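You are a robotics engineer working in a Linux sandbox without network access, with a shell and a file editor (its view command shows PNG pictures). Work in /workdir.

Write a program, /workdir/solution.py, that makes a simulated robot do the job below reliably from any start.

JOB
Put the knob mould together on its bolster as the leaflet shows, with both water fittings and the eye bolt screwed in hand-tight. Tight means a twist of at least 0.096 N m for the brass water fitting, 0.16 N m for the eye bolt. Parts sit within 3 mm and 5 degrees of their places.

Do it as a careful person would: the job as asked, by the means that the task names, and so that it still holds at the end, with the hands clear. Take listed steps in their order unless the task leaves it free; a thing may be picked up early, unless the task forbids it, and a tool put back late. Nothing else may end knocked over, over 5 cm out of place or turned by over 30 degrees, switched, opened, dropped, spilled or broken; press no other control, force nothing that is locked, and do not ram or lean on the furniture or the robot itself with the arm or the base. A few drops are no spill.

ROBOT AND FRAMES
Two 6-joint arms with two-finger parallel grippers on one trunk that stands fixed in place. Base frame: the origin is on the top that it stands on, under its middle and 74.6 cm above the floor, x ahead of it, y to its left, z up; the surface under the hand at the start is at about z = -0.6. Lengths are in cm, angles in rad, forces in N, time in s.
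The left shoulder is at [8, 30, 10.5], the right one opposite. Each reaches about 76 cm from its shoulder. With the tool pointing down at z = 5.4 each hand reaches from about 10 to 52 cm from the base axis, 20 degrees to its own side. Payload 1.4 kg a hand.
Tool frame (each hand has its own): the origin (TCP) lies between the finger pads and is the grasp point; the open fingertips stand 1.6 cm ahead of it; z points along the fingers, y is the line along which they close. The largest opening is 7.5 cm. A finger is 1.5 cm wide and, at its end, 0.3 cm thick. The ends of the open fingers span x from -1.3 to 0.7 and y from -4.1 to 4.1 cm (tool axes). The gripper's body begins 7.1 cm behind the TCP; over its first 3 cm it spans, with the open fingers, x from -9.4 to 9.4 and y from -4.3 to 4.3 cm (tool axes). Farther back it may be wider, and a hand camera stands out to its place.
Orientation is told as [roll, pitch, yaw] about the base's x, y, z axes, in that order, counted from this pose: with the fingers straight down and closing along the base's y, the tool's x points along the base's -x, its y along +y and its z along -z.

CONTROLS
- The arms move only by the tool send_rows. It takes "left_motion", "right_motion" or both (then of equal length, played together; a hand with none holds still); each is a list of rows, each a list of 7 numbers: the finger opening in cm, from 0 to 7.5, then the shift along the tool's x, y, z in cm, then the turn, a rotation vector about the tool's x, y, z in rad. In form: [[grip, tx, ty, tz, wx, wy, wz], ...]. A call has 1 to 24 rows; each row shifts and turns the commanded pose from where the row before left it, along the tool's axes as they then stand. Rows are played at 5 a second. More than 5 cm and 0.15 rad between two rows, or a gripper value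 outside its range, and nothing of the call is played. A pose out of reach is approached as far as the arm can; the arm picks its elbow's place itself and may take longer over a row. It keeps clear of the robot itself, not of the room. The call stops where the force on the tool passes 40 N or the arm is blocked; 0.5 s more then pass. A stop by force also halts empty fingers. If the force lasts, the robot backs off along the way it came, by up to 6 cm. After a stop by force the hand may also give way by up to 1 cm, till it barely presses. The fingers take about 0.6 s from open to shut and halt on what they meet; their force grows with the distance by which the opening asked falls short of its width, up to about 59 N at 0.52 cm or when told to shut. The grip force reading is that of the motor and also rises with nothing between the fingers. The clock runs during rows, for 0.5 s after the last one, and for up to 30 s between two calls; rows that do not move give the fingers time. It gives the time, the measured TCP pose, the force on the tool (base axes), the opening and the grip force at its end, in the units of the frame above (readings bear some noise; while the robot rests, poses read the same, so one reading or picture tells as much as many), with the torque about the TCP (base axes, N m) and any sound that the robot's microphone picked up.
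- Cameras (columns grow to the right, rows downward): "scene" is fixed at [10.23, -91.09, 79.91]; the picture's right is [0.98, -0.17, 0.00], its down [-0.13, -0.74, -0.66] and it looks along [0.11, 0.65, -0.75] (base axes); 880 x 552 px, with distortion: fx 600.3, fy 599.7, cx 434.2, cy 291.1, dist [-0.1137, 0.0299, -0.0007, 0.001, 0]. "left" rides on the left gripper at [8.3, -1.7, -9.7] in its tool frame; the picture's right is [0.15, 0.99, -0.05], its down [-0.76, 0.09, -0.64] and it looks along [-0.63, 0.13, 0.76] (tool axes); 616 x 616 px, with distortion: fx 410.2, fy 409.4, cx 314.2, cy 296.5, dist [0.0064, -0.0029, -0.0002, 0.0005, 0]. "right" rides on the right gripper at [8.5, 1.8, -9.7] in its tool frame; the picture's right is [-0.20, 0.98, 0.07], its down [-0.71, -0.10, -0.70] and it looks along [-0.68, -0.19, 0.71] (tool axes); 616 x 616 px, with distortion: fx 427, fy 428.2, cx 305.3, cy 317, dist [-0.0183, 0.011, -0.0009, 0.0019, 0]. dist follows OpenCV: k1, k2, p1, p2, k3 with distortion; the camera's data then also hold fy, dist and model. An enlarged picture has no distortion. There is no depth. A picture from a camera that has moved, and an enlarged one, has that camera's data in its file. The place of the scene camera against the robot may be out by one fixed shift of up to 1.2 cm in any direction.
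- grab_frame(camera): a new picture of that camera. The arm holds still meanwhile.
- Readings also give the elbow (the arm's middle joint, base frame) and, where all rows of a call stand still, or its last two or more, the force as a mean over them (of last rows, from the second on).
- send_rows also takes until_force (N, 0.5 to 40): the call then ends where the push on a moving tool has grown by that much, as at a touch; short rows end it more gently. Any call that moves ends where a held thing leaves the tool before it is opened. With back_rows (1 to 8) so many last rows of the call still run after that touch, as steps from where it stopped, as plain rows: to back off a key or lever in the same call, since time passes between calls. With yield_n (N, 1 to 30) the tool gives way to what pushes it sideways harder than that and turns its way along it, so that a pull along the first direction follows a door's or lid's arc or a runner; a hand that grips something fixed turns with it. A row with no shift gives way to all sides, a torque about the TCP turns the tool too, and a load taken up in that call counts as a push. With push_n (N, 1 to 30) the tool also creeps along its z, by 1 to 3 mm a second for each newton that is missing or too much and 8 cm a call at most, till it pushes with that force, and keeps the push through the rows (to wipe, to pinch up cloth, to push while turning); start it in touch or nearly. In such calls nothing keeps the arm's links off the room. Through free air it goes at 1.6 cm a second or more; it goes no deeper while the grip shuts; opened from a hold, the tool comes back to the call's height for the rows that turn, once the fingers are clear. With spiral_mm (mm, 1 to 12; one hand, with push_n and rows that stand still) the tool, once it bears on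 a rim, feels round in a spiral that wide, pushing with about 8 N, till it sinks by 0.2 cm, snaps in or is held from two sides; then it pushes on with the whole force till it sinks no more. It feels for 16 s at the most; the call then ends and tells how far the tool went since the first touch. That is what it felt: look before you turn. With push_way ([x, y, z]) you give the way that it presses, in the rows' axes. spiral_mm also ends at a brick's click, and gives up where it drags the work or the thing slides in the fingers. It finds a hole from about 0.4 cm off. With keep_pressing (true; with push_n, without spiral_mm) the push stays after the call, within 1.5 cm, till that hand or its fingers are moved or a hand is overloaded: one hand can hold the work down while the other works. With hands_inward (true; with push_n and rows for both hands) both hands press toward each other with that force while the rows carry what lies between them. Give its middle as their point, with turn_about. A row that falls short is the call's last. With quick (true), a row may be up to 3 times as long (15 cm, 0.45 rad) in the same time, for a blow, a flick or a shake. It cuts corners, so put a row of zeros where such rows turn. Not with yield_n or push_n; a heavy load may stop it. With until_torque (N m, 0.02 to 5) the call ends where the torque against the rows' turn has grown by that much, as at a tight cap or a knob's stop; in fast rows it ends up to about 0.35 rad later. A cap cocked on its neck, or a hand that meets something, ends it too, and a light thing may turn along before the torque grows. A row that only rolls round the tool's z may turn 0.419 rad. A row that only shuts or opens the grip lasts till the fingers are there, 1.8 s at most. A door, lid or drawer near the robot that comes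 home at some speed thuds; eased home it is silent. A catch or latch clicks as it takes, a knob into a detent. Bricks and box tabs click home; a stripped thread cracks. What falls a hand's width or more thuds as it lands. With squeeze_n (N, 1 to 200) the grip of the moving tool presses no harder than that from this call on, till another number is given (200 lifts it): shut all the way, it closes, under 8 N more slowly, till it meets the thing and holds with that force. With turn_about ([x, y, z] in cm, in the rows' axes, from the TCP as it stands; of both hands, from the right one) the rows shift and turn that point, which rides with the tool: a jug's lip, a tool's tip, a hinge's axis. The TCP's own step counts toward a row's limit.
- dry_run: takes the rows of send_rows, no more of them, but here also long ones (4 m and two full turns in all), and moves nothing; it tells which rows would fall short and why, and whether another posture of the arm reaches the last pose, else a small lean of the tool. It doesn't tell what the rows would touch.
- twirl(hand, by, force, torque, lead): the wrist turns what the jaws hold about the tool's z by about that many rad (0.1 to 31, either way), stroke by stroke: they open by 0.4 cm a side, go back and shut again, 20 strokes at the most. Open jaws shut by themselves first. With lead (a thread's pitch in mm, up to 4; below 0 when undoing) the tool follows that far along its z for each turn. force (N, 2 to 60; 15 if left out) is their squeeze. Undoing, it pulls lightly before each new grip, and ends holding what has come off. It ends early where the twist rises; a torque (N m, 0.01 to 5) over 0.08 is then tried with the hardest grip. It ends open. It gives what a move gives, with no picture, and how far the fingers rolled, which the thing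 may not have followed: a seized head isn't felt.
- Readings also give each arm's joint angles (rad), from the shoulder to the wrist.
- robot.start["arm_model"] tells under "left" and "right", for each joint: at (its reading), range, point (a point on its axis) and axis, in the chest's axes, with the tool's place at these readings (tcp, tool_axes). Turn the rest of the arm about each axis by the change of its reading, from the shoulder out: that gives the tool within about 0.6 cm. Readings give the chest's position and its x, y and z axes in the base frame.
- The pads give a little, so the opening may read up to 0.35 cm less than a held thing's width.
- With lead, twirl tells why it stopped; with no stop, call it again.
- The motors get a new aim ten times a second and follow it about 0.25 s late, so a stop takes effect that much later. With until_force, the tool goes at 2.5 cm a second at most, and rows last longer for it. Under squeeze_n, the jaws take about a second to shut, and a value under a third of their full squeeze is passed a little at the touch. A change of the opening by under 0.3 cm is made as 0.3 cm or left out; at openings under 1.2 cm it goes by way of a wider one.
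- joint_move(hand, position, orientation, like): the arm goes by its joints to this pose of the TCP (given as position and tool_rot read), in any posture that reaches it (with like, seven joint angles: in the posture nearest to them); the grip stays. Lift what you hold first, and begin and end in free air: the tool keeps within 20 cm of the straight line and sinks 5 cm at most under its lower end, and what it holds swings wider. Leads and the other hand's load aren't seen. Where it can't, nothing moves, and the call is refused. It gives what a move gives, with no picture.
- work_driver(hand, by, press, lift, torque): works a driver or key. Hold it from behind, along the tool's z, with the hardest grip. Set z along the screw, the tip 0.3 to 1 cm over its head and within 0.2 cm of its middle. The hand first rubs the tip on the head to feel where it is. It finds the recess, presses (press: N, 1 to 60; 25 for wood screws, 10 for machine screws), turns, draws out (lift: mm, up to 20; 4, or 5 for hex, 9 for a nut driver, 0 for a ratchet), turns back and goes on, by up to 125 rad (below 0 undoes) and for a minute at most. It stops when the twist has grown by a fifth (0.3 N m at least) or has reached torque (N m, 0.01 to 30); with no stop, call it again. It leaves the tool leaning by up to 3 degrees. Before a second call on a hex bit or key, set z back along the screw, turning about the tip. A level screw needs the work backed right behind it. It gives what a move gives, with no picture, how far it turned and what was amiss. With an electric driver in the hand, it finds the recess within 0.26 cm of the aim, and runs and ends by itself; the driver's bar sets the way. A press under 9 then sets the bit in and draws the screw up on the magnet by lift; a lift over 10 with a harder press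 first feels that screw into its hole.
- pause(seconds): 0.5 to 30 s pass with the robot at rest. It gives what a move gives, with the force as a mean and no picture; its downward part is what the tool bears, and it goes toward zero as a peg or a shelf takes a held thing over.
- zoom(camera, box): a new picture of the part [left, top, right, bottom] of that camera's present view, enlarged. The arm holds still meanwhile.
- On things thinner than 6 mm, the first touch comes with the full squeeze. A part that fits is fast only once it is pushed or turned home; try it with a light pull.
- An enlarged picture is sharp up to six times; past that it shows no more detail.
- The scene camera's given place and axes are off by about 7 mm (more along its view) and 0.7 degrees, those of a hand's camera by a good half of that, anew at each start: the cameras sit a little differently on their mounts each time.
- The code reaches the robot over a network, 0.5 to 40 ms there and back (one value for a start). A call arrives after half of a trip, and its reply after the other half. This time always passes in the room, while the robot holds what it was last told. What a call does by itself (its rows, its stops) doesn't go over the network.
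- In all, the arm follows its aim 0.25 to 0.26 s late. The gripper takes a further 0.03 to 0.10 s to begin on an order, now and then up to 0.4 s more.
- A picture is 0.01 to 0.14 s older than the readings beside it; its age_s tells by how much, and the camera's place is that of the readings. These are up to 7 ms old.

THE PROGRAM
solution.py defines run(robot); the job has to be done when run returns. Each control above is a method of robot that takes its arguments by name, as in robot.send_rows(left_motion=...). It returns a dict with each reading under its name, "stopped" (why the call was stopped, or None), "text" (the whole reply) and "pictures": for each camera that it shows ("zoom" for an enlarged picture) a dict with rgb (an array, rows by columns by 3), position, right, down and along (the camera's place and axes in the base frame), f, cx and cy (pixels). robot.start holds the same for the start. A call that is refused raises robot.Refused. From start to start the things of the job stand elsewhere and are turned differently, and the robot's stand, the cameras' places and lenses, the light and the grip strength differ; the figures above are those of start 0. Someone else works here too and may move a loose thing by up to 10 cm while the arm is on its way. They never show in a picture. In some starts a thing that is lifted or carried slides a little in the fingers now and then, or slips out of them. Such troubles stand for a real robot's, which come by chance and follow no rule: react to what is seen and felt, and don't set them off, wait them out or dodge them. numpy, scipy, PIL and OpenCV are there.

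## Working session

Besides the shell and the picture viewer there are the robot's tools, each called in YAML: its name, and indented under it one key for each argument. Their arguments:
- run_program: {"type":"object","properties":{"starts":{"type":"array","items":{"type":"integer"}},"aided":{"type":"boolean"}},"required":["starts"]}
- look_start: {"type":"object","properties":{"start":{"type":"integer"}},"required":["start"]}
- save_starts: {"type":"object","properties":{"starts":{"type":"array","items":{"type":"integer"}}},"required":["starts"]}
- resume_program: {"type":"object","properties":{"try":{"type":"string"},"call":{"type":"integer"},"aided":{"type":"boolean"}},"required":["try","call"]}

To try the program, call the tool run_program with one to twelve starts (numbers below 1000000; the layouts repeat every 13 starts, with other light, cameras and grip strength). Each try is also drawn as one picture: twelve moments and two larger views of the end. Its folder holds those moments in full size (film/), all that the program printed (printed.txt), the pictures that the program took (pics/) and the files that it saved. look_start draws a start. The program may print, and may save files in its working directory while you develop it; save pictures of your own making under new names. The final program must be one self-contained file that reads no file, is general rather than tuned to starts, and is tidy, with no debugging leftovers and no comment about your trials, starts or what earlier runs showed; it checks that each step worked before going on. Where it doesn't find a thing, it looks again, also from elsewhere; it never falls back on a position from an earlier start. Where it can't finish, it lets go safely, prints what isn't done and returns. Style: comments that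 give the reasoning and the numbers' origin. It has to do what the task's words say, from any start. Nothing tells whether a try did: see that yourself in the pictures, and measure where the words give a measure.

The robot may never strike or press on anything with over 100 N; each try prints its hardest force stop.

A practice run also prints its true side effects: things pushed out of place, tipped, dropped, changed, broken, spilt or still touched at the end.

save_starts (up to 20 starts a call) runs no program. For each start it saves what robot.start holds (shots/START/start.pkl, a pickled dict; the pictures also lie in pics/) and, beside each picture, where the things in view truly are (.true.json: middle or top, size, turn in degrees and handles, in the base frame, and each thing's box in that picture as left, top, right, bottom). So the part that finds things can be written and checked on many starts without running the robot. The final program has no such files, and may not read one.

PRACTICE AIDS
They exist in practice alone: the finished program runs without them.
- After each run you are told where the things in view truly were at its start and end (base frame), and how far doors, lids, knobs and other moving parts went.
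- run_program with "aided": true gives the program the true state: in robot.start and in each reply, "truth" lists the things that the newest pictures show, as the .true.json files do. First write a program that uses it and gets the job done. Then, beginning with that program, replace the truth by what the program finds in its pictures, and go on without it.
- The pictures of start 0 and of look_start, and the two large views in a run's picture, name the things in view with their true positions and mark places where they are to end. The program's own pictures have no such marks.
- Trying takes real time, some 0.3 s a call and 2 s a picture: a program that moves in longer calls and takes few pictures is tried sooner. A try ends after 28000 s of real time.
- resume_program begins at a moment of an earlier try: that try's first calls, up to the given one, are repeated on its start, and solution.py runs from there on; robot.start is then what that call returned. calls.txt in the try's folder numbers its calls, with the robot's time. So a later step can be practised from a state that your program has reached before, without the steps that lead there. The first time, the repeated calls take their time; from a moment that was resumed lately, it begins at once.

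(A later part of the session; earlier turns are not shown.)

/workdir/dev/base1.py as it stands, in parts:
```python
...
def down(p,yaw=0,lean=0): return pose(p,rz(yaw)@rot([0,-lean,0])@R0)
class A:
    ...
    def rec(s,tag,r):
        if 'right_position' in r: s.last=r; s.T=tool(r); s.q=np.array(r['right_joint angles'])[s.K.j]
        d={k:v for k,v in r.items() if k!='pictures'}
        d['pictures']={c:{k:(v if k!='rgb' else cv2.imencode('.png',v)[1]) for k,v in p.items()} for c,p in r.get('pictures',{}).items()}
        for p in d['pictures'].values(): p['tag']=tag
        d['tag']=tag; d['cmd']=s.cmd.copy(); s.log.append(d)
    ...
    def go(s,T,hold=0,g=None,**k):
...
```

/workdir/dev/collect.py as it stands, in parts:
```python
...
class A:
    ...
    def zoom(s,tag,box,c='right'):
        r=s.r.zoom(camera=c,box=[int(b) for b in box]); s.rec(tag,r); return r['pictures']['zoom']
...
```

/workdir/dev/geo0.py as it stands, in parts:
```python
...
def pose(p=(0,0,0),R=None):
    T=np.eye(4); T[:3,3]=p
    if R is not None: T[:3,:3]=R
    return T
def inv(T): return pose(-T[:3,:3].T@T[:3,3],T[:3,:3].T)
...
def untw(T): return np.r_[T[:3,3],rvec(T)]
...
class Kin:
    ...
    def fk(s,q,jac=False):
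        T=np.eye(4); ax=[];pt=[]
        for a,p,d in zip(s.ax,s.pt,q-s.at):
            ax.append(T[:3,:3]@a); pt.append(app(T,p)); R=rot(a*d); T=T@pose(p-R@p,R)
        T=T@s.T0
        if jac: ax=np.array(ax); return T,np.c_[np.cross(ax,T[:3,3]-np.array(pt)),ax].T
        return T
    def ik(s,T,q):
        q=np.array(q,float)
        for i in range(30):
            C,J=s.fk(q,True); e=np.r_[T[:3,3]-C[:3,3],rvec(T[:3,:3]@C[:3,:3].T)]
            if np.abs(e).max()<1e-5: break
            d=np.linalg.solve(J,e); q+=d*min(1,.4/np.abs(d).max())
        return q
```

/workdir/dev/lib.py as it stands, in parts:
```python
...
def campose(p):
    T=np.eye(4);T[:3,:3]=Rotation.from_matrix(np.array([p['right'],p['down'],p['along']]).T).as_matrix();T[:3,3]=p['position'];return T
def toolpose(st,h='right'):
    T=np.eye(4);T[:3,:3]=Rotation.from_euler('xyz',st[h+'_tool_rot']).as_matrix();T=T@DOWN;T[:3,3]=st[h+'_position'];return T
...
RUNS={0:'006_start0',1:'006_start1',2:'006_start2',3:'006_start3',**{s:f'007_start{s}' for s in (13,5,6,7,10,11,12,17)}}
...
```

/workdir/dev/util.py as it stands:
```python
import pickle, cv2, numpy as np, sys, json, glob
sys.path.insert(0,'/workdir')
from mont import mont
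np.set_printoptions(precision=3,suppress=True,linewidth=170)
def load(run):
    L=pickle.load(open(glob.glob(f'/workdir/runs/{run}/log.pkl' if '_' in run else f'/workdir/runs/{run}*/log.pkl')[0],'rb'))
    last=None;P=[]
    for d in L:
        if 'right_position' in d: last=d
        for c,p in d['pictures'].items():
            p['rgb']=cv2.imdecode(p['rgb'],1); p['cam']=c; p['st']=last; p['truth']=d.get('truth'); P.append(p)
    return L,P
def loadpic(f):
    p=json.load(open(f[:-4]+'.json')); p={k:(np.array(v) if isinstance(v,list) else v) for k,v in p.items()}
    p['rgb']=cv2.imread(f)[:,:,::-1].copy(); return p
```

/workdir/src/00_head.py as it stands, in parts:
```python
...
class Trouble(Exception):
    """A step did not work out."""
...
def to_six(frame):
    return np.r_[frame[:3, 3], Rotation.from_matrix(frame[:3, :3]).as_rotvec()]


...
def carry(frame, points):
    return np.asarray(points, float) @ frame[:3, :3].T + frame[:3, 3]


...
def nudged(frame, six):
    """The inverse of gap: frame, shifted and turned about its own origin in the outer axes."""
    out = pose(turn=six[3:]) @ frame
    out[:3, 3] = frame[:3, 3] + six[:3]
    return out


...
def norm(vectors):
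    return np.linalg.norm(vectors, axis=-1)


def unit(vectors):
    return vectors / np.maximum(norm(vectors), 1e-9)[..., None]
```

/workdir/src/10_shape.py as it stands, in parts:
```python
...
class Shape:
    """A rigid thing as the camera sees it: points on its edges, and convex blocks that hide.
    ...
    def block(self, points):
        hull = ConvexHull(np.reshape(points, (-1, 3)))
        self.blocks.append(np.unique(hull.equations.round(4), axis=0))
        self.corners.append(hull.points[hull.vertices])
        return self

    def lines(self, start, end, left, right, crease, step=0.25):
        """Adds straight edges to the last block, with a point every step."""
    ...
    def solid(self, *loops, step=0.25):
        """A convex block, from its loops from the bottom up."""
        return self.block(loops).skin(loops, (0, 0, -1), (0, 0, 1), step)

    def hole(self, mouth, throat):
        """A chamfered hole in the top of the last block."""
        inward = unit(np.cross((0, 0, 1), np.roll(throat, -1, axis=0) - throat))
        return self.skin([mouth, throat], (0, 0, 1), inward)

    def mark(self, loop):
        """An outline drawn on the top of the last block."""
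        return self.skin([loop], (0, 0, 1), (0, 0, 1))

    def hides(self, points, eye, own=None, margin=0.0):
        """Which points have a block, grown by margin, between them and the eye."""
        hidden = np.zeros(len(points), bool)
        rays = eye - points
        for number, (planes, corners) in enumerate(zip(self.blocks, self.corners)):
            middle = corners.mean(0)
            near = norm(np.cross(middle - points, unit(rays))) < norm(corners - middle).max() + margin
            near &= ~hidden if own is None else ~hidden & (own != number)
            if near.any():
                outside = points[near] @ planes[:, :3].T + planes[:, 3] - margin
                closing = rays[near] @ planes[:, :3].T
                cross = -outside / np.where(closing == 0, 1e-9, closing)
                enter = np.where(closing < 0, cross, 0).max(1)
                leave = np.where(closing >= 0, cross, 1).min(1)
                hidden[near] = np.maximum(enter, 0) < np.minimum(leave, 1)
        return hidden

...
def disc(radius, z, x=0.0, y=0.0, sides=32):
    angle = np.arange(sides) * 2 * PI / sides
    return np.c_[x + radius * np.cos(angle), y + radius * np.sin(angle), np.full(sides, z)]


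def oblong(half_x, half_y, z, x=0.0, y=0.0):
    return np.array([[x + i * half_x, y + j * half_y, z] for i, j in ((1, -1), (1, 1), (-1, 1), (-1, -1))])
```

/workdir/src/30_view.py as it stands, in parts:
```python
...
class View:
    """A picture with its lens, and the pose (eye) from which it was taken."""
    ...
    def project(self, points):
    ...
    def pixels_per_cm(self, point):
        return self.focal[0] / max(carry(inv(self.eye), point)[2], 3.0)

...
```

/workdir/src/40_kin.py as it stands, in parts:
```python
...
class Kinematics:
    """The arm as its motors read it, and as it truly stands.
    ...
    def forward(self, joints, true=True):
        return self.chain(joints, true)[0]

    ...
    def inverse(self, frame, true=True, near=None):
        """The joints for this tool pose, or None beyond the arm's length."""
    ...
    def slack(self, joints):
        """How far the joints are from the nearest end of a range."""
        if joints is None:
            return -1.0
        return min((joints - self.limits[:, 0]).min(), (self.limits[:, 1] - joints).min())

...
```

View /workdir/v/parts.png

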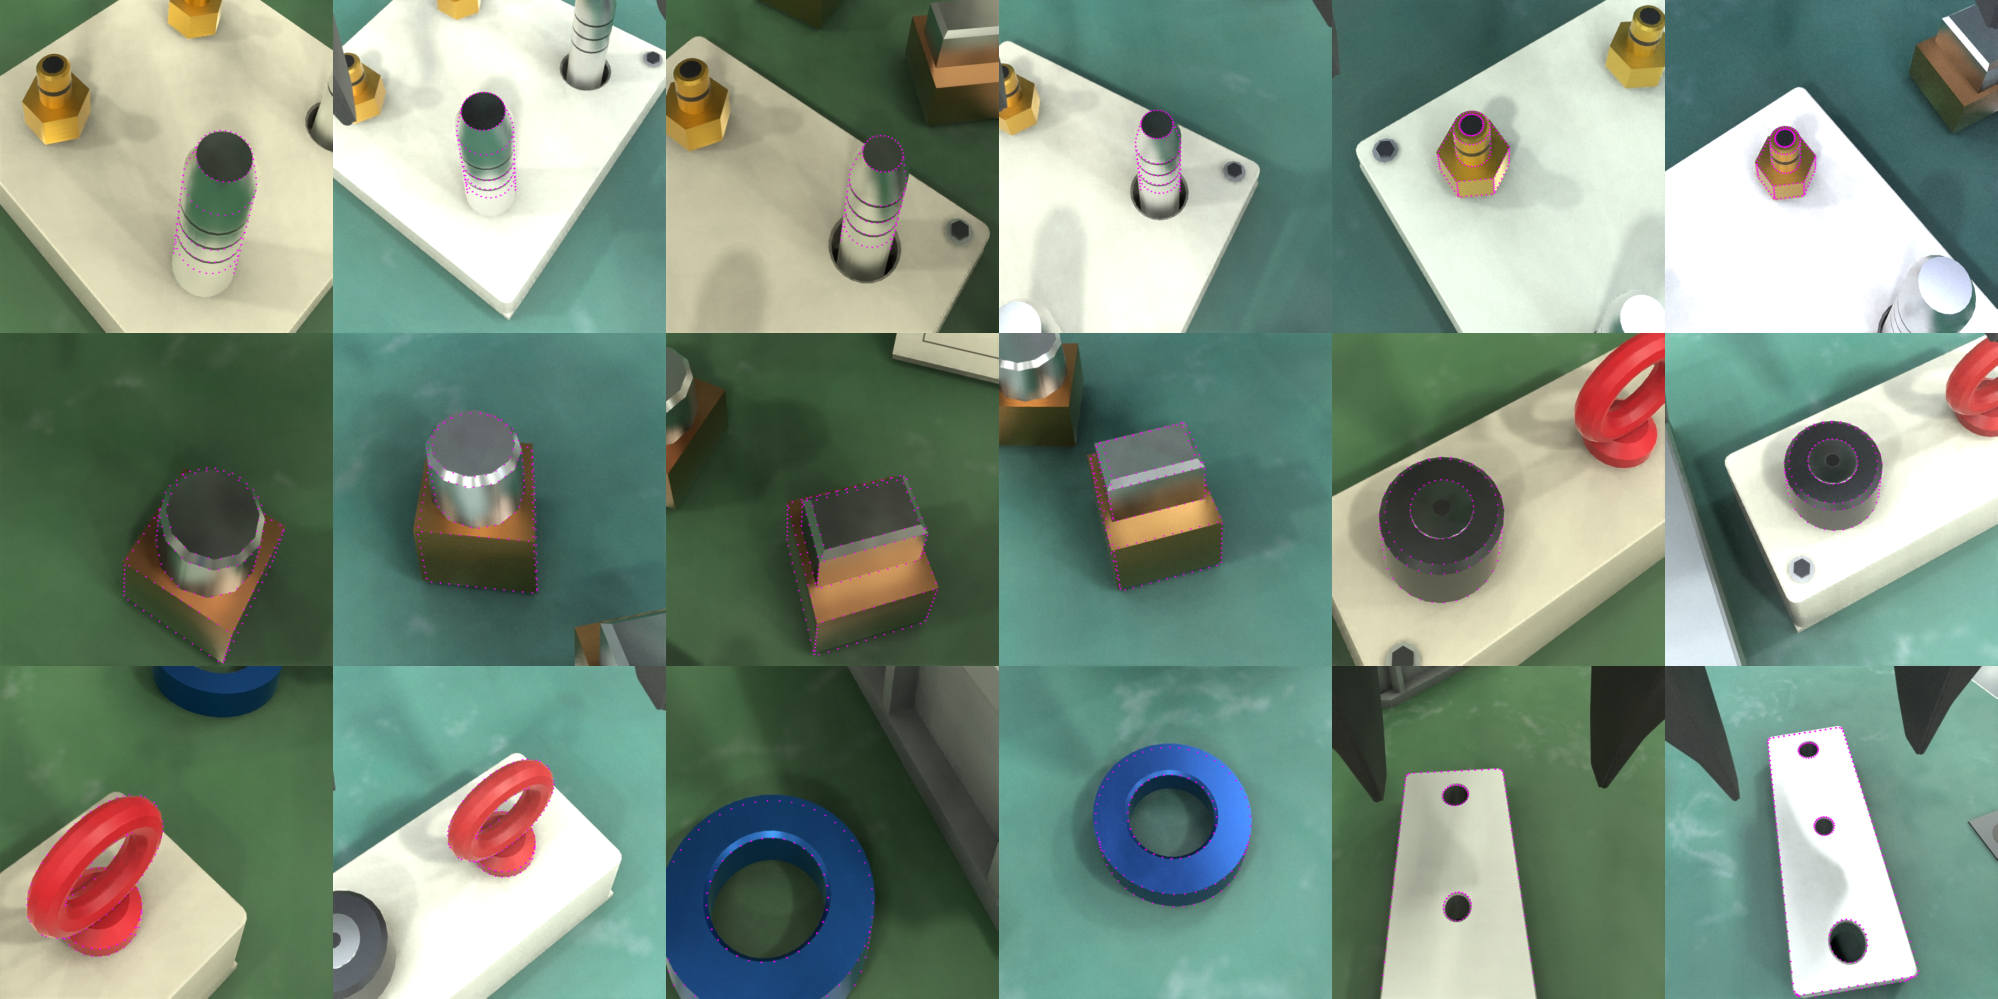

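```bash
cd /workdir/dev && cat > l1.py <<'E'
from lib import *
for st in (0,3,7,10):
    L=pickle.load(open(f'/workdir/runs/{RUNS[st]}/log.pkl','rb')); K=Kinematics(L[0]); prev=None; R=[]
    for d in L:
        if 'right_position' not in d: continue
        q=K.inverse(toolpose(d),False,np.array(d['right_joint angles'])[JOINTS]); c=K.inverse(d['cmd'],False,q)
        if prev is not None: R.append((q-prev,c-q,q))
        prev=q
    R=np.array(R); print(st)
    for j in range(6):
        print('  ',j,*['%s %6.1f +-%4.1f'%(n,R[m,1,j].mean()*1e3,R[m,1,j].std()*1e3) for n,m in(('+',R[:,0,j]>.02),('-',R[:,0,j]<-.02)) if m.any()])
print(L[1]['text']); print({k:v for k,v in L[2].items() if k not in('pictures','truth','cmd','text')}); print([ {k:v for k,v in p.items() if k!='rgb'} for d in L[3:6] for p in d['pictures'].values()]); print(L[3]['text'])
E
python l1.py
```

```text
0
   0 +    7.0 +- 3.7 -   -2.8 +- 5.1
   1 +    0.1 +- 3.8 -  -11.5 +- 5.1
   2 +   10.7 +- 4.4 -   -0.5 +- 4.9
   3 +    3.5 +- 4.7 -   -5.3 +- 2.6
   4 +    6.5 +- 0.9 -   -4.6 +- 3.7
   5 +    6.2 +- 3.2 -   -2.8 +- 2.6
3
   0 +    3.8 +- 2.5 -   -5.3 +- 3.5
   1 +    0.1 +- 4.2 -  -12.4 +- 3.2
   2 +    8.0 +- 5.2 -   -0.0 +- 7.3
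   3 +    0.4 +- 5.8 -   -0.9 +- 4.1
   4 +    2.5 +- 0.5 -   -3.0 +- 0.2
   5 +    4.5 +- 4.2 -   -4.3 +- 3.1
7
   0 +    5.8 +- 3.4 -   -5.9 +- 3.7
   1 +    0.6 +- 5.4 -  -10.2 +- 3.0
   2 +   11.5 +- 2.8 -   -0.4 +- 5.2
   3 +    2.1 +- 3.4 -   -5.9 +- 2.5
   4 +    4.2 +- 1.8 -   -2.1 +- 1.7
   5 +    3.6 +- 2.6 -   -5.0 +- 3.4
10
   0 +    7.3 +- 2.6 -   -5.7 +- 3.8
   1 +    4.4 +- 4.8 -   -8.0 +- 4.4
   2 +    4.1 +- 5.1 -   -7.2 +- 6.5
   3 +    5.5 +- 3.4 -    0.2 +- 4.1
   4 +    2.6 +- 0.3 -   -5.4 +- 0.2
   5 +    5.3 +- 3.8 -   -1.8 +- 3.3
3.75 times; it has an f, cx and cy of its own
{'stopped': None, 'clock': 3.0, 'left_position': [39.68, 29.57, 11.68], 'left_tool_rot': [-0.005, 0.014, -0.002], 'left_force': [0.5, -0.1, -0.2], 'left_torque': [0.04, 0.01, 0.0], 'left_opening': 7.49, 'left_gripper_force': 0.1, 'left_joint angles': [0.009, 0.44, 0.0, 1.321, 1.395, 1.566, 0.007], 'left_elbow': [19.19, 29.9, 34.4], 'right_position': [17.84, -52.18, 14.95], 'right_tool_rot': [-0.002, -0.005, -1.073], 'right_force': [0.8, -0.9, 1.7], 'right_torque': [-0.02, 0.02, 0.01], 'right_opening': 7.49, 'right_gripper_force': 0.1, 'right_joint angles': [-1.079, 0.087, 0.0, 1.637, 1.412, 1.573, -0.005], 'right_elbow': [8.0, -33.81, 36.8], "right joints allow a turn about the tool's z of": [2.094, -2.094], 'chest position': [0.01, 0.02, 10.51], 'chest axes': [[1.0, 0.0, 0.0], [0.0, 1.0, 0.0], [0.0, 0.0, 1.0]], 'tag': 'go'}
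[{'position': array([ 15.55, -44.54,  24.48]), 'right': array([0.964, 0.246, 0.105]), 'down': array([ 0.127, -0.768,  0.628]), 'along': array([ 0.235, -0.592, -0.771]), 'f': 386.0, 'cx': 310.2, 'cy': 301.0, 'fy': 384.7, 'dist': array([-0.01 ,  0.006, -0.001,  0.002,  0.   ]), 'model': 'radial', 'age_s': 0.023, 'tag': 'survey_r'}]
clock: 3.8
left_position: [39.68, 29.57, 11.68]
left_tool_rot: [-0.005, 0.014, -0.002]
left_force: [-0.2, 0.1, 0.3]
left_torque: [-0.02, -0.04, -0.01]
left_opening: 7.49
left_gripper_force: 0.0
left_joint angles: [0.009, 0.44, 0.0, 1.321, 1.395, 1.566, 0.007]
left_elbow: [19.19, 29.9, 34.4]
right_position: [17.39, -52.11, 15.27]
right_tool_rot: [0.0, 0.005, -1.091]
right_force: [-0.5, 1.1, -0.7]
right_torque: [0.0, 0.02, 0.0]
right_opening: 7.49
right_gripper_force: 0.0
right_joint angles: [-1.094, 0.087, 0.0, 1.627, 1.435, 1.571, -0.003]
right_elbow: [8.0, -33.81, 36.8]
right joints allow a turn about the tool's z of: [2.094, -2.094]
chest position: [0.01, 0.02, 10.51]
chest axes: [[1.0, 0.0, 0.0], [0.0, 1.0, 0.0], [0.0, 0.0, 1.0]]
```

```bash
cd /workdir/dev && rm c4.pkl; cat > e1.py <<'E'
def short(r): return [l for l in r['text'].split('\n') if not l.startswith(('left_','right','chest','clock'))]
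def main(a,robot):
    np.set_printoptions(precision=2,suppress=True,linewidth=170)
    def show(tag):
        c=a.K.ik(a.cmd,a.q); q=a.K.ik(a.T,a.q)
        print(tag,a.last['clock'],'cmd',(a.cmd[:3,3]-T0[:3,3])*10,'pos',(a.T[:3,3]-T0[:3,3])*10,'lag',((c-q)*1e3).round(1),a.last['right_force'])
    def rows(Ts,**k):
        Ts=[a.cmd]+Ts
        r=robot.send_rows(right_motion=[[a.g,*map(float,untw(inv(x)@y))] for x,y in zip(Ts,Ts[1:])],**k); a.cmd=Ts[-1]; a.rec('m',r)
        if short(r): print(short(r))
    T0=down([30,-28,12]); a.go(T0); show('arrive')
    for i in range(3): rows([T0]*5); show('hold')
    print(robot.dry_run(right_motion=[[7.5,0,0,0,0,0,0]]))
    for ax in range(3):
        for d in [1,2,3,4,5,6,7,8,7,6,5,4,3,2,1,0]:
            rows([pose(np.eye(3)[ax]*.05*d)@T0]); show('step%d'%ax)
    for off in ([1,1,1],[-1,-1,-1],[1,-1,0]):
        for n in (1,2):
            a.go(pose(off)@T0); a.go(T0); show('back')
            c=a.K.ik(T0,a.q); N=24//n
            rows([a.K.fk(c+(-1)**i*.014*(1-(i+1)/N)) for i in range(N) for _ in range(n)]); show('dither%d'%n)
    r=robot.joint_move(hand='right',position=[30,-28,12],orientation=[0,0,0]); a.rec('j',r); print(short(r)); show('jm')
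    for i in range(4): a.go(pose([0,0,-1-i])@T0); show('down')
    rows([pose([0,0,-4-i*.2])@T0 for i in range(1,6)],until_force=20); show('uf')
E
cat geo0.py base1.py e1.py > ../solution.py
```

```text
(no output)
```

run_program:
  starts: [0]
  aided: true

```text
start 0: the program crashed; ended at 0 s after 0 calls; force stops 0; side effects: none; picture: runs/008_start0/film.png
truly, at the start (base frame, cm): thick guide pillar middle [24.6, -10.4, 2.8], turned -93.0 degrees; round knob core middle [33.1, -11.0, 1.2], turned -67.0 degrees; oblong cap core middle [32.7, -5.7, 1.2], turned -13.0 degrees; cavity plate middle [14.7, -46.6, 0.8], turned -108.0 degrees; sprue bush middle [25.4, -42.3, 1.9], turned -93.0 degrees; locating ring middle [27.5, -60.2, 0.0], turned -118.0 degrees; brass water fitting middle [24.9, -4.5, 1.7], turned -93.0 degrees; eye bolt middle [25.1, -47.8, 3.8], turned -93.0 degrees; crate middle [39.3, 27.3, 2.7], turned -4.0 degrees; leaflet middle [52.1, -35.6, 11.8], turned -72.0 degrees; mould bolster middle [25.6, -28.5, 1.1], turned -92.0 degrees; crate middle [69.4, 20.1, 5.8], turned -91.0 degrees
truly, at the end (base frame, cm): thick guide pillar middle [24.6, -10.4, 2.8], turned -93.0 degrees; round knob core middle [33.1, -11.0, 1.2], turned -67.0 degrees; oblong cap core middle [32.7, -5.7, 1.2], turned -13.0 degrees; cavity plate middle [14.7, -46.6, 0.8], turned -108.0 degrees; sprue bush middle [25.4, -42.3, 1.9], turned -93.0 degrees; locating ring middle [27.5, -60.2, 0.0], turned -118.0 degrees; brass water fitting middle [24.9, -4.5, 1.7], turned -93.0 degrees; eye bolt middle [25.1, -47.8, 3.8], turned -93.0 degrees; crate middle [39.3, 27.3, 2.7], turned -4.0 degrees; leaflet middle [52.1, -35.6,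 11.8], turned -72.0 degrees; mould bolster middle [25.6, -28.5, 1.1], turned -92.0 degrees; crate middle [69.4, 20.1, 5.8], turned -91.0 degrees
Traceback (most recent call last):
KeyError: 'run'
```

```bash
cd /workdir/dev && cat >> e1.py <<'E'
def run(robot): main(A(robot),robot)
E
cat geo0.py base1.py e1.py > ../solution.py
```

```text
(no output)
```

run_program:
  starts: [0]
  aided: true

```text
start 0: the program ran to its end; ended at 89 s after 77 calls; force stops 0; side effects: none; picture: runs/009_start0/film.png
truly, at the start (base frame, cm): thick guide pillar middle [24.6, -10.4, 2.8], turned -93.0 degrees; round knob core middle [33.1, -11.0, 1.2], turned -67.0 degrees; oblong cap core middle [32.7, -5.7, 1.2], turned -13.0 degrees; cavity plate middle [14.7, -46.6, 0.8], turned -108.0 degrees; sprue bush middle [25.4, -42.3, 1.9], turned -93.0 degrees; locating ring middle [27.5, -60.2, 0.0], turned -118.0 degrees; brass water fitting middle [24.9, -4.5, 1.7], turned -93.0 degrees; eye bolt middle [25.1, -47.8, 3.8], turned -93.0 degrees; crate middle [39.3, 27.3, 2.7], turned -4.0 degrees; leaflet middle [52.1, -35.6, 11.8], turned -72.0 degrees; mould bolster middle [25.6, -28.5, 1.1], turned -92.0 degrees; crate middle [69.4, 20.1, 5.8], turned -91.0 degrees
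truly, at the end (base frame, cm): thick guide pillar middle [24.6, -10.4, 2.8], turned -93.0 degrees; thin guide pillar middle [18.7, -10.0, 2.5], turned -93.0 degrees; round knob core middle [33.1, -11.0, 1.2], turned -67.0 degrees; oblong cap core middle [32.7, -5.7, 1.2], turned -13.0 degrees; cavity plate middle [14.7, -46.6, 0.8], turned -108.0 degrees; sprue bush middle [25.4, -42.3, 1.9], turned -93.0 degrees; locating ring middle [27.5, -60.2, 0.0], turned -118.0 degrees; brass water fitting middle [24.9, -4.5, 1.7], turned -93.0 degrees; brass water fitting middle [19.1, -4.2, 1.7], turned -93.0 degrees; eye bolt middle [25.1, -47.8, 3.8], turned -93.0 degrees; mould bolster middle [25.6, -28.5, 1.1], turned -92.0 degrees; crate middle [39.3, 27.3, 2.7], turned -4.0 degrees; leaflet middle [52.1, -35.6, 11.8], turned -72.0 degrees; crate middle [69.4, 20.1, 5.8], turned -91.0 degrees
[0.0, 0.7, -0.7]
step2 37.7 cmd [0.  0.  2.5] pos [1.  1.2 2.2] lag [-0.3 -7.4  5.9 -2.   7.3  3.7] [-0.5, -0.2, -0.5]
step2 38.4 cmd [0. 0. 2.] pos [-0.3  1.7  1.3] lag [-2.4 -5.4  1.7 -2.8  7.5  2.6] [-1.0, 0.0, -0.4]
step2 39.2 cmd [0.  0.  1.5] pos [-0.1  1.2  1.3] lag [-0.4 -4.1  2.7 -3.   7.3  2.6] [0.0, 0.0, -0.4]
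step2 39.9 cmd [0. 0. 1.] pos [-0.1  1.2  1.3] lag [-0.4 -4.1  4.6 -5.   7.3  2.6] [0.1, -0.2, -0.6]
step2 40.6 cmd [0.  0.  0.5] pos [-0.2  0.5  0.5] lag [ 2.2 -3.5  2.8 -3.8  7.3  4.2] [0.6, 0.6, -0.1]
step2 41.3 cmd [0. 0. 0.] pos [-0.4  0.6 -0.5] lag [ 1.8 -4.7  1.7 -3.5  7.5  3.8] [-0.6, 0.3, -0.2]
back 43.1 cmd [0. 0. 0.] pos [0.9 0.9 0. ] lag [ 1.1 -9.6  8.9 -5.8  7.5  3.1] [2.1, 0.5, 0.6]
dither1 48.5 cmd [ 0. -0.  0.] pos [ 0.6 -0.2 -0.2] lag [-0.3 -2.4  1.7  0.5 -2.  -0.3] [0.3, 1.1, -0.3]
back 50.3 cmd [0. 0. 0.] pos [-0.3  1.1  0. ] lag [-5.2 -3.9  3.2 -4.4 -1.6 -3.2] [0.6, 0.6, 0.9]
dither2 55.6 cmd [ 0. -0.  0.] pos [-0.3  0.6 -1.1] lag [-0.8 -0.9 -3.8  2.9  3.1  2.2] [-0.2, -0.1, -0.9]
back 57.5 cmd [0. 0. 0.] pos [-0.2 -0.6 -0.4] lag [ 3.5  1.  -2.7  1.8  3.   5.5] [-1.6, -0.1, -1.6]
dither1 62.8 cmd [0. 0. 0.] pos [-0.2 -0.3 -0.8] lag [ 0.6 -0.2 -3.1  2.3  0.1  3.6] [-0.4, -0.6, 0.4]
back 64.6 cmd [0. 0. 0.] pos [-1.6 -1.4 -1. ] lag [  4.4   6.3 -10.5   4.3  -0.    5.4] [-2.2, 0.0, -1.5]
dither2 69.9 cmd [-0. -0. -0.] pos [ 0.2 -0.2 -1. ] lag [ 1.8 -0.7 -3.2  4.1  2.   2.8] [0.2, -0.4, -0.2]
back 71.8 cmd [0. 0. 0.] pos [ 3.5 -1.3 -1. ] lag [  6.7 -11.1   8.    5.1   1.9   4.7] [0.5, 0.6, 0.0]
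dither1 77.1 cmd [-0.  0.  0.] pos [ 0.  -0.4 -0.9] lag [ 0.3 -1.1 -2.6  2.6 -1.9  0.3] [-0.4, -0.6, 0.3]
back 78.9 cmd [0. 0. 0.] pos [ 1.2 -1.6 -1. ] lag [ 4.3 -4.4  0.7  3.6 -2.   7.3] [0.4, -0.4, 0.5]
dither2 84.2 cmd [-0.  0.  0.] pos [-0.2 -0.8 -0.3] lag [ 3.3  1.  -2.2  1.4  2.   7.3] [0.0, -0.1, 0.5]
[]
jm 85.0 cmd [-0.  0.  0.] pos [-0.3 -0.7 -0.3] lag [ 2.8  1.3 -2.6  1.4  2.   7.8] [0.1, 0.4, -0.8]
down 85.7 cmd [  0.   0. -10.] pos [ 0.2 -0.5 -8.3] lag [ 2.3  0.8  6.1 -5.8  1.9  6.3] [0.2, 0.0, 0.0]
down 86.4 cmd [  0.   0. -20.] pos [  0.7  -0.6 -18.9] lag [ 2.8 -1.   5.6 -3.5  1.9  6.8] [-0.8, 0.2, 1.0]
down 87.1 cmd [  0.   0. -30.] pos [  0.3  -0.7 -27.5] lag [ 3.   1.4  8.7 -9.   1.9  7. ] [0.0, -1.4, 0.4]
down 87.8 cmd [  0.   0. -40.] pos [ -0.6   0.  -37.4] lag [ 0.2  5.1  5.2 -9.2  1.9  5.2] [0.0, 0.0, 0.5]
uf 89.4 cmd [  0.   0. -50.] pos [  0.1  -0.5 -47.9] lag [ 2.3  2.6  5.9 -7.4  1.9  6.3] [-0.3, -0.5, 0.3]
```

```bash
cd /workdir && head -49 runs/009_start0/printed.txt | cut -c1-400
```

```text
arrive 2.4 cmd [0. 0. 0.] pos [-0.3  0.1  0.2] lag [ 3.5 -4.9  4.7 -6.3  7.4  6.5] [1.4, -0.8, 0.5]
hold 3.9 cmd [0. 0. 0.] pos [-0.5  0.   0.2] lag [ 3.8 -5.9  5.4 -8.   7.6  6.8] [1.8, -0.1, 1.0]
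hold 5.4 cmd [0. 0. 0.] pos [-0.5  0.   0.2] lag [ 3.8 -5.9  5.4 -8.   7.6  6.8] [0.5, -0.1, 0.3]
hold 6.9 cmd [0. 0. 0.] pos [-0.5  0.   0.2] lag [ 3.8 -5.9  5.4 -8.   7.6  6.8] [1.1, 0.4, 0.5]
{'stopped': None, 'text': 'every row is in reach', 'every row is in reach': '', 'truth': [{'name': 'thick guide pillar', 'centre': [24.6, -10.4, 2.8], 'size': [1.6, 1.6, 6.2], 'yaw': -93.0, 'tilt': 0, 'foot_top_z': [-0.3, 5.9]}, {'name': 'round knob core', 'centre': [33.1, -11.0, 1.2], 'size': [2.9, 2.9, 3.7], 'yaw': -67.0, 'tilt': 0, 'foot_top_z': [-0.6, 3.1]}, {'name': 'oblong cap core', 'centre
step0 7.7 cmd [0.5 0.  0. ] pos [-0.5 -0.3  0.2] lag [ 5.1 -3.9  3.3 -7.9  7.6  6.1] [0.2, -0.1, 0.2]
step0 8.4 cmd [1. 0. 0.] pos [-0.5  0.1  0.2] lag [ 3.6 -2.1  1.4 -7.8  7.6  4.6] [0.0, -0.8, -0.3]
step0 9.1 cmd [1.5 0.  0. ] pos [-0.5 -0.3  0.1] lag [ 4.8 -0.2 -1.1 -7.3  7.6  5.8] [0.1, 0.1, -0.6]
step0 9.8 cmd [2. 0. 0.] pos [-0.5 -0.3  0.1] lag [ 4.7  1.7 -3.  -7.2  7.6  5.7] [1.0, 0.0, 0.3]
step0 10.5 cmd [2.5 0.  0. ] pos [-0.1 -0.1  0.2] lag [ 4.   2.1 -3.  -7.6  7.6  5. ] [-0.6, 0.1, -0.2]
step0 11.2 cmd [3. 0. 0.] pos [1.4 0.  0.3] lag [ 3.8  0.1 -0.2 -6.5  7.4  4.8] [0.3, 0.0, -0.4]
step0 11.9 cmd [3.5 0.  0. ] pos [1.4 0.  0.3] lag [ 3.7  2.  -2.2 -6.3  7.4  4.7] [-0.4, -0.5, -1.1]
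step0 12.7 cmd [4. 0. 0.] pos [2.3 0.1 0.6] lag [ 3.4  0.5  0.6 -7.6  7.4  4.4] [0.4, -0.2, -0.1]
step0 13.4 cmd [3.5 0.  0. ] pos [ 2.3 -0.2  0.6] lag [ 4.6 -1.3  2.5 -7.7  7.4  5.6] [-0.7, -0.4, 0.1]
step0 14.1 cmd [3. 0. 0.] pos [2.3 0.3 0.7] lag [ 2.9 -3.3  5.1 -8.3  7.4  3.9] [0.2, 1.1, 0.1]
step0 14.8 cmd [2.5 0.  0. ] pos [2.3 0.  0.7] lag [ 4.1 -5.1  7.  -8.4  7.4  5.1] [0.3, 0.2, 0.2]
step0 15.5 cmd [2. 0. 0.] pos [2.3 0.  0.7] lag [ 4.2 -7.   9.  -8.5  7.4  5.2] [0.6, 0.3, 0.3]
step0 16.2 cmd [1.5 0.  0. ] pos [1.4 0.1 0.9] lag [ 3.8 -5.5  8.2 -9.2  7.4  4.8] [0.4, 0.0, 0.3]
step0 17.0 cmd [1. 0. 0.] pos [1.4 0.  0.9] lag [ 4.3 -7.4 10.1 -9.3  7.4  5.3] [0.7, -0.2, 0.6]
step0 17.7 cmd [0.5 0.  0. ] pos [0.2 0.1 0.7] lag [ 3.8 -4.8  6.6 -8.3  7.4  4.8] [1.2, 0.1, 1.1]
step0 18.4 cmd [0. 0. 0.] pos [0.2 0.1 0.6] lag [ 3.9 -6.7  8.2 -8.   7.4  4.9] [-0.1, -0.9, -0.1]
step1 19.1 cmd [0.  0.5 0. ] pos [ 0.3  0.  -0.1] lag [ 6.2 -7.   5.7 -5.2  7.4  6.2] [-0.6, -0.3, -0.3]
step1 19.8 cmd [0. 1. 0.] pos [ 0.3  0.9 -0.3] lag [ 4.2 -7.2  5.1 -4.5  7.4  8.2] [-0.4, 0.3, -0.3]
step1 20.5 cmd [0.  1.5 0. ] pos [ 0.3  0.8 -0.3] lag [ 6.3 -7.   4.9 -4.5  7.4 10.3] [0.3, -0.3, -0.1]
step1 21.3 cmd [0. 2. 0.] pos [ 0.4  1.9 -0.4] lag [ 4.2 -7.5  5.1 -4.1  7.5  8.2] [0.3, 0.0, 0.0]
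step1 22.0 cmd [0.  2.5 0. ] pos [ 0.4  1.9 -0.4] lag [ 5.9 -7.4  4.9 -4.1  7.5  9.9] [0.7, 0.0, 0.3]
step1 22.7 cmd [0. 3. 0.] pos [ 0.2  2.4 -0.4] lag [ 5.9 -6.6  4.1 -4.   7.5  9.9] [0.0, -0.7, -0.6]
step1 23.4 cmd [0.  3.5 0. ] pos [ 0.1  3.1 -0.1] lag [ 5.2 -6.2  4.9 -5.2  7.5  9.2] [0.2, -0.4, -0.1]
step1 24.1 cmd [0. 4. 0.] pos [ 0.2  3.1 -0.2] lag [ 7.  -6.5  4.8 -4.8  7.5 11. ] [0.0, -0.1, -0.1]
step1 24.8 cmd [0.  3.5 0. ] pos [ 0.2  3.1 -0.2] lag [ 5.2 -6.6  4.9 -4.8  7.5  9.2] [0.4, -0.1, 0.2]
step1 25.6 cmd [0. 3. 0.] pos [ 0.6  2.  -0.4] lag [ 7.8 -6.1  4.  -2.3  7.3  8.8] [-0.2, 0.5, -0.1]
step1 26.3 cmd [0.  2.5 0. ] pos [ 0.3  2.7 -0.4] lag [ 3.1 -7.2  4.8 -4.   7.5  7.1] [0.5, 0.6, -0.3]
step1 27.0 cmd [0. 2. 0.] pos [ 0.3  2.7 -0.4] lag [ 1.4 -7.4  4.9 -4.   7.5  5.4] [0.0, -0.5, 0.5]
step1 27.7 cmd [0.  1.5 0. ] pos [ 0.2  2.3 -0.5] lag [ 1.3 -7.   4.1 -3.6  7.5  3.3] [0.8, -0.2, 0.2]
step1 28.4 cmd [0. 1. 0.] pos [ 0.2  2.3 -0.5] lag [-0.4 -7.1  4.3 -3.6  7.5  1.6] [0.5, 0.5, 0.2]
step1 29.1 cmd [0.  0.5 0. ] pos [ 0.1  1.5 -0.5] lag [ 0.6 -6.7  3.8 -3.6  7.5  2.6] [-0.8, 0.2, 0.2]
step1 29.9 cmd [0. 0. 0.] pos [ 0.5  1.5 -0.6] lag [-1.5 -6.6  3.6 -1.6  7.3  2.5] [1.8, 0.2, 0.6]
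step2 30.6 cmd [0.  0.  0.5] pos [ 0.3  0.9 -0.4] lag [ 1.  -7.5  3.  -2.1  7.5  3. ] [0.1, -0.1, 0.6]
step2 31.3 cmd [0. 0. 1.] pos [ 0.1  0.9 -0.3] lag [ 0.9 -6.8  0.7 -0.5  7.5  2.9] [0.6, 0.0, -0.6]
step2 32.0 cmd [0.  0.  1.5] pos [ 0.1  0.9 -0.3] lag [ 0.9 -6.8 -1.2  1.5  7.5  2.9] [0.3, 0.7, 0.0]
step2 32.7 cmd [0. 0. 2.] pos [-0.7  0.8  0.1] lag [ 1.2 -5.6 -3.3  0.4  7.6  3.2] [1.0, 0.1, -0.2]
step2 33.4 cmd [0.  0.  2.5] pos [0.1 1.  1. ] lag [ 0.6 -6.8 -0.1  0.3  7.5  2.6] [-0.2, 0.5, -0.9]
step2 34.1 cmd [0. 0. 3.] pos [0.2 1.  1. ] lag [ 0.6 -7.2 -1.6  2.3  7.5  2.6] [-0.6, 0.1, -0.8]
step2 34.9 cmd [0.  0.  3.5] pos [0.2 1.  1. ] lag [ 0.6 -7.2 -3.6  4.3  7.5  2.6] [-0.4, 0.3, -0.7]
step2 35.6 cmd [0. 0. 4.] pos [0.5 0.5 2.4] lag [ 2.3 -6.3 -0.6  2.4  7.3  4.3] [-1.5, 0.7, -0.7]
step2 36.3 cmd [0.  0.  3.5] pos [0.8 0.7 2.4] lag [ 1.7 -6.5  1.8  1.2  7.3  3.7] [0.9, 0.5, -0.5]
step2 37.0 cmd [0. 0. 3.] pos [1.  0.8 2.3] lag [ 1.4 -7.3  4.2 -0.4  7.3  3.4] [0.0, 0.7, -0.7]
step2 37.7 cmd [0.  0.  2.5] pos [1.  1.2 2.2] lag [-0.3 -7.4  5.9 -2.   7.3  3.7] [-0.5, -0.2, -0.5]
step2 38.4 cmd [0. 0. 2.] pos [-0.3  1.7  1.3] lag [-2.4 -5.4  1.7 -2.8  7.5  2.6] [-1.0, 0.0, -0.4]
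```

```bash
cd /workdir && cat >> src/10_shape.py <<'E'

def rounded(half_x, half_y, radius, z):
    angle = (np.arange(12) % 3 / 2 + np.arange(12) // 3 - 1) * PI / 2
    corners = np.repeat(oblong(half_x - radius, half_y - radius, z), 3, axis=0)
    return corners + radius * np.c_[np.cos(angle), np.sin(angle), np.zeros(12)]

E
python - <<'E'
p='/workdir/src/10_shape.py'; s=open(p).read()
s=s.replace('''    def hides(self''','''    def turned(self, *profile, sides=32):
        """A convex block of revolution, from its (radius, height) pairs."""
        return self.solid(*(disc(radius, z, sides=sides) for radius, z in profile), step=0.18)

    def add(self, other, frame=np.eye(4), scale=1.0):
        """Takes in another shape, scaled and then set at that pose."""
        edges = other.edges.copy()
        edges[:, :3] = carry(frame, scale * edges[:, :3])
        edges[:, 3:12] = (edges[:, 3:12].reshape(-1, 3) @ frame[:3, :3].T).reshape(-1, 9)
        edges[:, 13] += len(self.blocks)
        self.edges = np.vstack([self.edges, edges])
        for corners in other.corners:
            self.block(carry(frame, scale * corners))
        return self

    def hides(self''')
open(p,'w').write(s)
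E
cat > src/20_parts.py <<'E'

# ------------------------------------------------------------------------------------- parts
# The measures are taken from the cameras' pictures of the parts.  The whole kit is some percent
# larger or smaller from start to start; Job.calibrate finds by how much.

def bolster_shape():
    """Origin in the middle of the top, x towards the OUT port, y towards the eye bolt's hole."""
    shape = Shape().solid(rounded(9, 7, 0.4, -BOLSTER_HEIGHT), rounded(9, 7, 0.4, -0.1),
                          rounded(8.9, 6.9, 0.3, 0), step=0.4)
    shape.edges = shape.edges[shape.edges[:, 2] > -0.11]    # the dark foot has no sure outline
    for x in (-2.5, 2.5):
        shape.hole(oblong(1.62, 1.62, 0, x), oblong(1.52, 1.52, -0.1, x))
    for x, y, radius in ((-5.8, 0, 0.81), (5.8, 0, 0.66), (-5, -5.2, 0.515), (5, -5.2, 0.515), (0, 5.2, 0.415)):
        shape.hole(disc(radius + 0.1, 0, x, y, 24), disc(radius, -0.1, x, y, 24))
    return shape


def holder_shape(half_x, half_y, height):
    shape = Shape().solid(rounded(half_x, half_y, 0.3, 0), rounded(half_x, half_y, 0.3, height))
    shape.edges = shape.edges[shape.edges[:, 2] > height - 0.01]
    return shape


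def plate_shape():
    shape = Shape().solid(rounded(7.5, 2.75, 0.25, 0), rounded(7.5, 2.75, 0.25, 2.8), step=0.35)
    for x, radius in ((-5.8, 0.83), (5.8, 0.68), (0, 0.56)):
        shape.hole(disc(radius + 0.08, 2.8, x, 0, 24), disc(radius, 2.72, x, 0, 24))
    return shape


def core_shape(round_top):
    shape = Shape().solid(oblong(1.5, 1.5, 0), oblong(1.5, 1.5, 2.2), step=0.18)
    if round_top:
        return shape.turned((1.3, 2.2), (1.3, 3.63), (1.13, 3.8), sides=12)
    return shape.solid(oblong(0.75, 1.3, 2.2), oblong(0.75, 1.3, 3.63), oblong(0.58, 1.13, 3.8), step=0.18)


def pillar_shape(radius, length):
    grooves = [(radius, z) for z in (3.2, 3.8, 4.4)]
    return Shape().turned((radius - 0.1, 0), (radius, 0.1), *grooves, (radius, length - 1.0), (radius - 0.21, length))


def fitting_shape():
    shape = Shape().turned((0.4, 0), (0.5, 0.1), (0.5, 0.9)).turned((0.98, 0.9), (0.98, 1.9), sides=6)
    return shape.turned((0.47, 1.9), (0.47, 3.25), (0.35, 3.4)).mark(disc(0.29, 3.4))


def eye_bolt_shape():
    shape = Shape().turned((0.3, 0), (0.4, 0.1), (0.4, 1.3)).turned((1.0, 1.3), (1.0, 1.7))
    tube = -np.arange(16) * PI / 8
    section = np.c_[1.43 + 0.4 * np.cos(tube), 0.4 * np.sin(tube), np.zeros(16)]
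    loops = [carry(pose((0, 0, 3.5), (0, -angle, 0)), section) for angle in np.linspace(0, 2 * PI, 25)]
    for start, end in zip(loops, loops[1:]):
        faces = unit(np.cross(np.roll(start, -1, axis=0) - start, end - start))
        shape.block([start, end]).lines(start, end, faces, np.roll(faces, 1, axis=0), False)
    return shape


def bush_shape():
    shape = Shape().turned((0.45, 0), (0.55, 0.1), (0.55, 2.7))
    return shape.turned((1.4, 2.7), (1.4, 4.15), (1.25, 4.3)).mark(disc(0.71, 4.3))


def ring_shape():
    return Shape().turned((2.6, 0), (2.6, 1.3), sides=48).hole(disc(1.55, 1.3), disc(1.43, 1.18))


def finger_outline(opening):
    """The fingers' outline as the hand's camera sees it, in the tool's frame."""
    outline = np.array([(-4.67, 0.21, -3.2), (-2.47, 0.05, -0.8), (-0.49, -0.015, 1.405), (0.673, 0, TIP),
                        (0.673, 0.28, TIP), (0.665, 0.77, -1.25), (0.665, 1.58, -3.2)]) + (0, opening / 2, 0)
    shape = Shape()
    for points in (outline, outline * (1, -1, 1)):
        for start, end, step in zip(points, points[1:], (0.15, 0.15, 0.1, 0.03, 0.1, 0.15)):
            shape.lines(start[None], end[None], (1, 0, 0), (1, 0, 0), True, step)
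    return shape


def hand_shape(opening):
    """The fingers and the gripper's body, in the tool's frame."""
    levels = [[(x, opening / 2 + y, z) for x in (0.7, back) for y in (0, thickness)]
              for back, thickness, z in ((-0.55, 0.3, 1.5), (-2.9, 0.8, -1.25), (-7, 2.7, -5.6))]
    shape = Shape()
    for finger in (np.array(levels), np.array(levels) * (1, -1, 1)):
        shape.block(finger[:2]).block(finger[1:])
    return shape.block([oblong(5.2, 6.5, z, -4.2) for z in (-5.5, -9)])


BOLSTER_HEIGHT = 3.5
TIP = 1.457                         # the fingertips stand this far ahead of the TCP

E
cd dev; python -c "
from lib import *
L,P=load(RUNS[3])
for i,p in enumerate(P):
    if p['tag']=='sprue bush': print(inv(campose(p))@campose(P[i+1]), {k:v for k,v in P[i+1].items() if k in('f','cx','cy')})
"; grep -v "^$" ../runs/009_start0/calls.txt | head -5 | cut -c1-300
```

```text
[[ 1.     0.    -0.    -0.008]
 [-0.     1.    -0.     0.004]
 [ 0.     0.     1.     0.004]
 [ 0.     0.     0.     1.   ]] {'f': 1214.0, 'cx': 316.0, 'cy': 728.8}
1 2.4 s send_rows
2 3.9 s send_rows
3 5.4 s send_rows
4 6.9 s send_rows
5 6.9 s dry_run
```

```bash
cd /workdir && cat > src/50_arm.py <<'E'

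# --------------------------------------------------------------------------------------- arm

WIDE = 7.5                          # the fingers' largest opening


def camera_pose(picture):
    axes = np.array([picture["right"], picture["down"], picture["along"]]).T
    return pose(picture["position"], Rotation.from_matrix(axes).as_rotvec())


class Arm:
    """The right arm with its camera.  All poses are true ones, as far as Kinematics knows them."""

    def __init__(self, robot):
        self.robot = robot
        self.kin = Kinematics(robot.start)
        self.note(robot.start)
        self.aim = self.joints      # the commanded joints; the soft arm trails them
        self.grip = WIDE
        self.lens = View(robot.start["pictures"]["right"], np.eye(4))
        self.told_mount = inv(self.kin.forward(self.joints, False)) @ camera_pose(robot.start["pictures"]["right"])
        self.mount = self.told_mount

    def note(self, reply):
        read = pose(reply["right_position"], Rotation.from_euler("xyz", reply["right_tool_rot"]).as_rotvec()) @ DOWN
        coarse = np.array(reply["right_joint angles"])[JOINTS]
        fine = self.kin.inverse(read, False, coarse)        # the pose is told with more digits
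        self.joints = coarse if fine is None else fine
        self.opening = reply["right_opening"]
        self.force, self.torque = np.array(reply["right_force"]), np.array(reply["right_torque"])

    @property
    def tool(self):
        return self.kin.forward(self.joints)

    @property
    def aimed(self):
        return self.kin.forward(self.aim)

    def play(self, path, **options):
        """Sends the arm through a list of joint angles, a row each.  Gives why it stopped, if it did."""
        for first in range(0, len(path), 24):
            piece = list(path[first:first + 24])
            frames = [self.kin.forward(joints, False) for joints in [self.aim] + piece]
            rows = [[float(self.grip), *to_six(inv(a) @ b).tolist()] for a, b in zip(frames, frames[1:])]
            reply = self.robot.send_rows(right_motion=rows, **options)
            self.note(reply)
            stopped = reply["stopped"] or ("out of reach" if "out of reach" in reply["text"] else None)
            self.aim = self.joints if stopped else piece[-1]
            if stopped:
                return stopped
        return None

    def solve(self, frames):
        path = [self.aim]
        for frame in frames:
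            path.append(self.kin.inverse(frame, near=path[-1]))
            if self.kin.slack(path[-1]) < 0:
                raise Trouble("the arm does not reach there")
        return path[1:]

    def slide(self, target, step=1.5, **options):
        """Takes the command there in a straight line, by at most step a row."""
        start = self.aimed
        way = gap(start, target)
        count = int(max(norm(way[:3]) / step, norm(way[3:]) / 0.12)) + 1
        return self.play(self.solve([nudged(start, way * (n + 1) / count) for n in range(count)]), **options)

    def swing(self, target):
        """Takes the command there by the joints, which makes an arc round the arm's foot."""
        end = self.kin.inverse(target)
        if self.kin.slack(end) < 0:
            raise Trouble("the arm does not reach there")
        frames = [self.kin.forward(joints) for joints in np.linspace(self.aim, end, 9)]
        ways = np.array([gap(a, b) for a, b in zip(frames, frames[1:])])
        count = int(8 * max(norm(ways[:, :3]).max() / 3.0, norm(ways[:, 3:]).max() / 0.13)) + 1
        return self.play(np.linspace(self.aim, end, count + 1)[1:])

    def settle(self, target, within=0.04, tries=7):
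        """Moves the command on till the tool itself is there: the joints stick and trail it."""
        for _ in range(tries):
            miss = gap(self.tool, target)
            if norm(miss[:2]) < within and abs(miss[2]) < 1.5 * within and norm(miss[3:]) < 0.2 * within:
                break
            # Friction leaves some millimetres; a larger miss is a touch and must not be pushed through.
            lead = np.clip(gap(target, self.aimed) + 0.9 * miss, -MOST_LEAD, MOST_LEAD)
            self.slide(nudged(target, lead))

    def fingers(self, opening, **options):
        self.grip = min(opening, WIDE)
        self.play([self.aim] * 2, **options)

    def look(self, around=None, radius=0.0):
        """A picture of the hand's camera; with around, an enlarged one of the ball about that point."""
        if around is None:
            picture = self.robot.grab_frame(camera="right")["pictures"]["right"]
        else:
            self.lens.eye = self.tool @ self.mount
            half = np.clip(radius * self.lens.pixels_per_cm(around), 55, self.lens.size.min() / 2)
            middle = np.clip(self.lens.project(around), half, self.lens.size - half)
            box = np.r_[middle - half, middle + half].astype(int).tolist()
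            picture = self.robot.zoom(camera="right", box=box)["pictures"]["zoom"]
        joints = self.kin.inverse(camera_pose(picture) @ inv(self.told_mount), False, self.joints)
        self.joints = self.joints if joints is None else joints
        view = View(picture, self.tool @ self.mount, [(hand_shape(self.opening), inv(self.mount))])
        view.joints = self.joints
        return view


MOST_LEAD = np.array([0.6, 0.6, 1.5, 0.04, 0.04, 0.04])

E
cat dev/f2.py | head -40
```

```text
from lib import *
g0=dict(ax=.7,az=1.5,bx=-.5,bz=1.62,cx=-4.,cy=0.,ay=.2,dx=.5,dy=.7,dz=-.5,ex=0,ey=2.,mx=-2.2,my=0.,ay0=0.,by=0.)
def make(g,op):
    sh=Shape()
    for s in(-1,1):
        P=lambda x,y,z:np.array([[x,s*(op/2+y),z]])
        A,B,Mi,C,A2,D,E=P(g['ax'],g['ay0'],g['az']),P(g['bx'],g['by'],g['bz']),P(g['mx'],g['my'],-.8),P(g['cx'],g['cy'],-3.2),P(g['ax'],g['ay'],g['az']),P(g['dx'],g['dy'],g['dz']),P(g['ex'],g['ey'],-3.2)
        for a,b,st in((A,B,.1),(B,Mi,.15),(Mi,C,.15),(A,A2,.03),(A2,D,.1),(D,E,.15)): sh.lines(a,b,(1,0,0),(1,0,0),True,st)
    return sh
groups=[];rng=np.random.default_rng(0)
for st,r in RUNS.items():
    L,P=load(r); ps=[p for p in P if p['tag'] in('cal','survey_t','survey_r')]
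    M=from_six(np.mean([to_six(inv(toolpose(p['st']))@campose(p)) for p in ps],0))
    vs=[(View(dict(ps[0],rgb=np.mean([p['rgb'] for p in ps],0)),M),7.5)]
    vs+=[(View(p,M),p['st']['right_opening']) for p in P if p['tag']=='finger2_z' and p['st']['right_opening']>2]
    sp=[.5,.5,.5,.005,.005,.005]
    res=[fit([vs[0][0]],make(g0,7.5),at(*rng.normal(size=3)*.4*(k>0)),sp,.8) for k in range(6)]
    T=max(res,key=lambda r:r[1])[0]; print(st,[round(r[1],2) for r in res],to_six(T),[v[1] for v in vs])
    groups.append(dict(T=T,T0=np.eye(4),spread=[.3,.3,.3,.002,.002,.002],views=vs))
g=ba(make,g0,[k for k in g0 if k not in('ay0',)],groups,[6,6,5,4,4,3,3,3,2,2,2,2,1.5,1.5,1.5,1.5,1.5,1.5],.3)
print(np.array([to_six(G['T']) for G in groups]))
pickle.dump((g,{st:G['T'] for st,G in zip(RUNS,groups)}),open('f2.pkl','wb'))
G=groups[5]; mont([drawv(v,[(make(g,a),G['T'])],1,1.5) for v,a in G['views']],'../v/a.png',3)
Ts=[]
for f in glob.glob('../shots/*/start.pkl'):
  d=pickle.load(open(f,'rb'))
  for h in('right','left'):
    p=d['pictures'][h]; v=View(p,inv(toolpose(d,h))@campose(p))
    T,q,n=max([fit([v],make(g,7.5),at(*rng.normal(size=3)*.4*(k>0)),sp,.8) for k in range(4)],key=lambda r:r[1])
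    if q>.5: Ts.append(to_six(T))
print(len(Ts),np.mean(Ts,0),np.std(Ts,0),np.abs(Ts).max(0))
```

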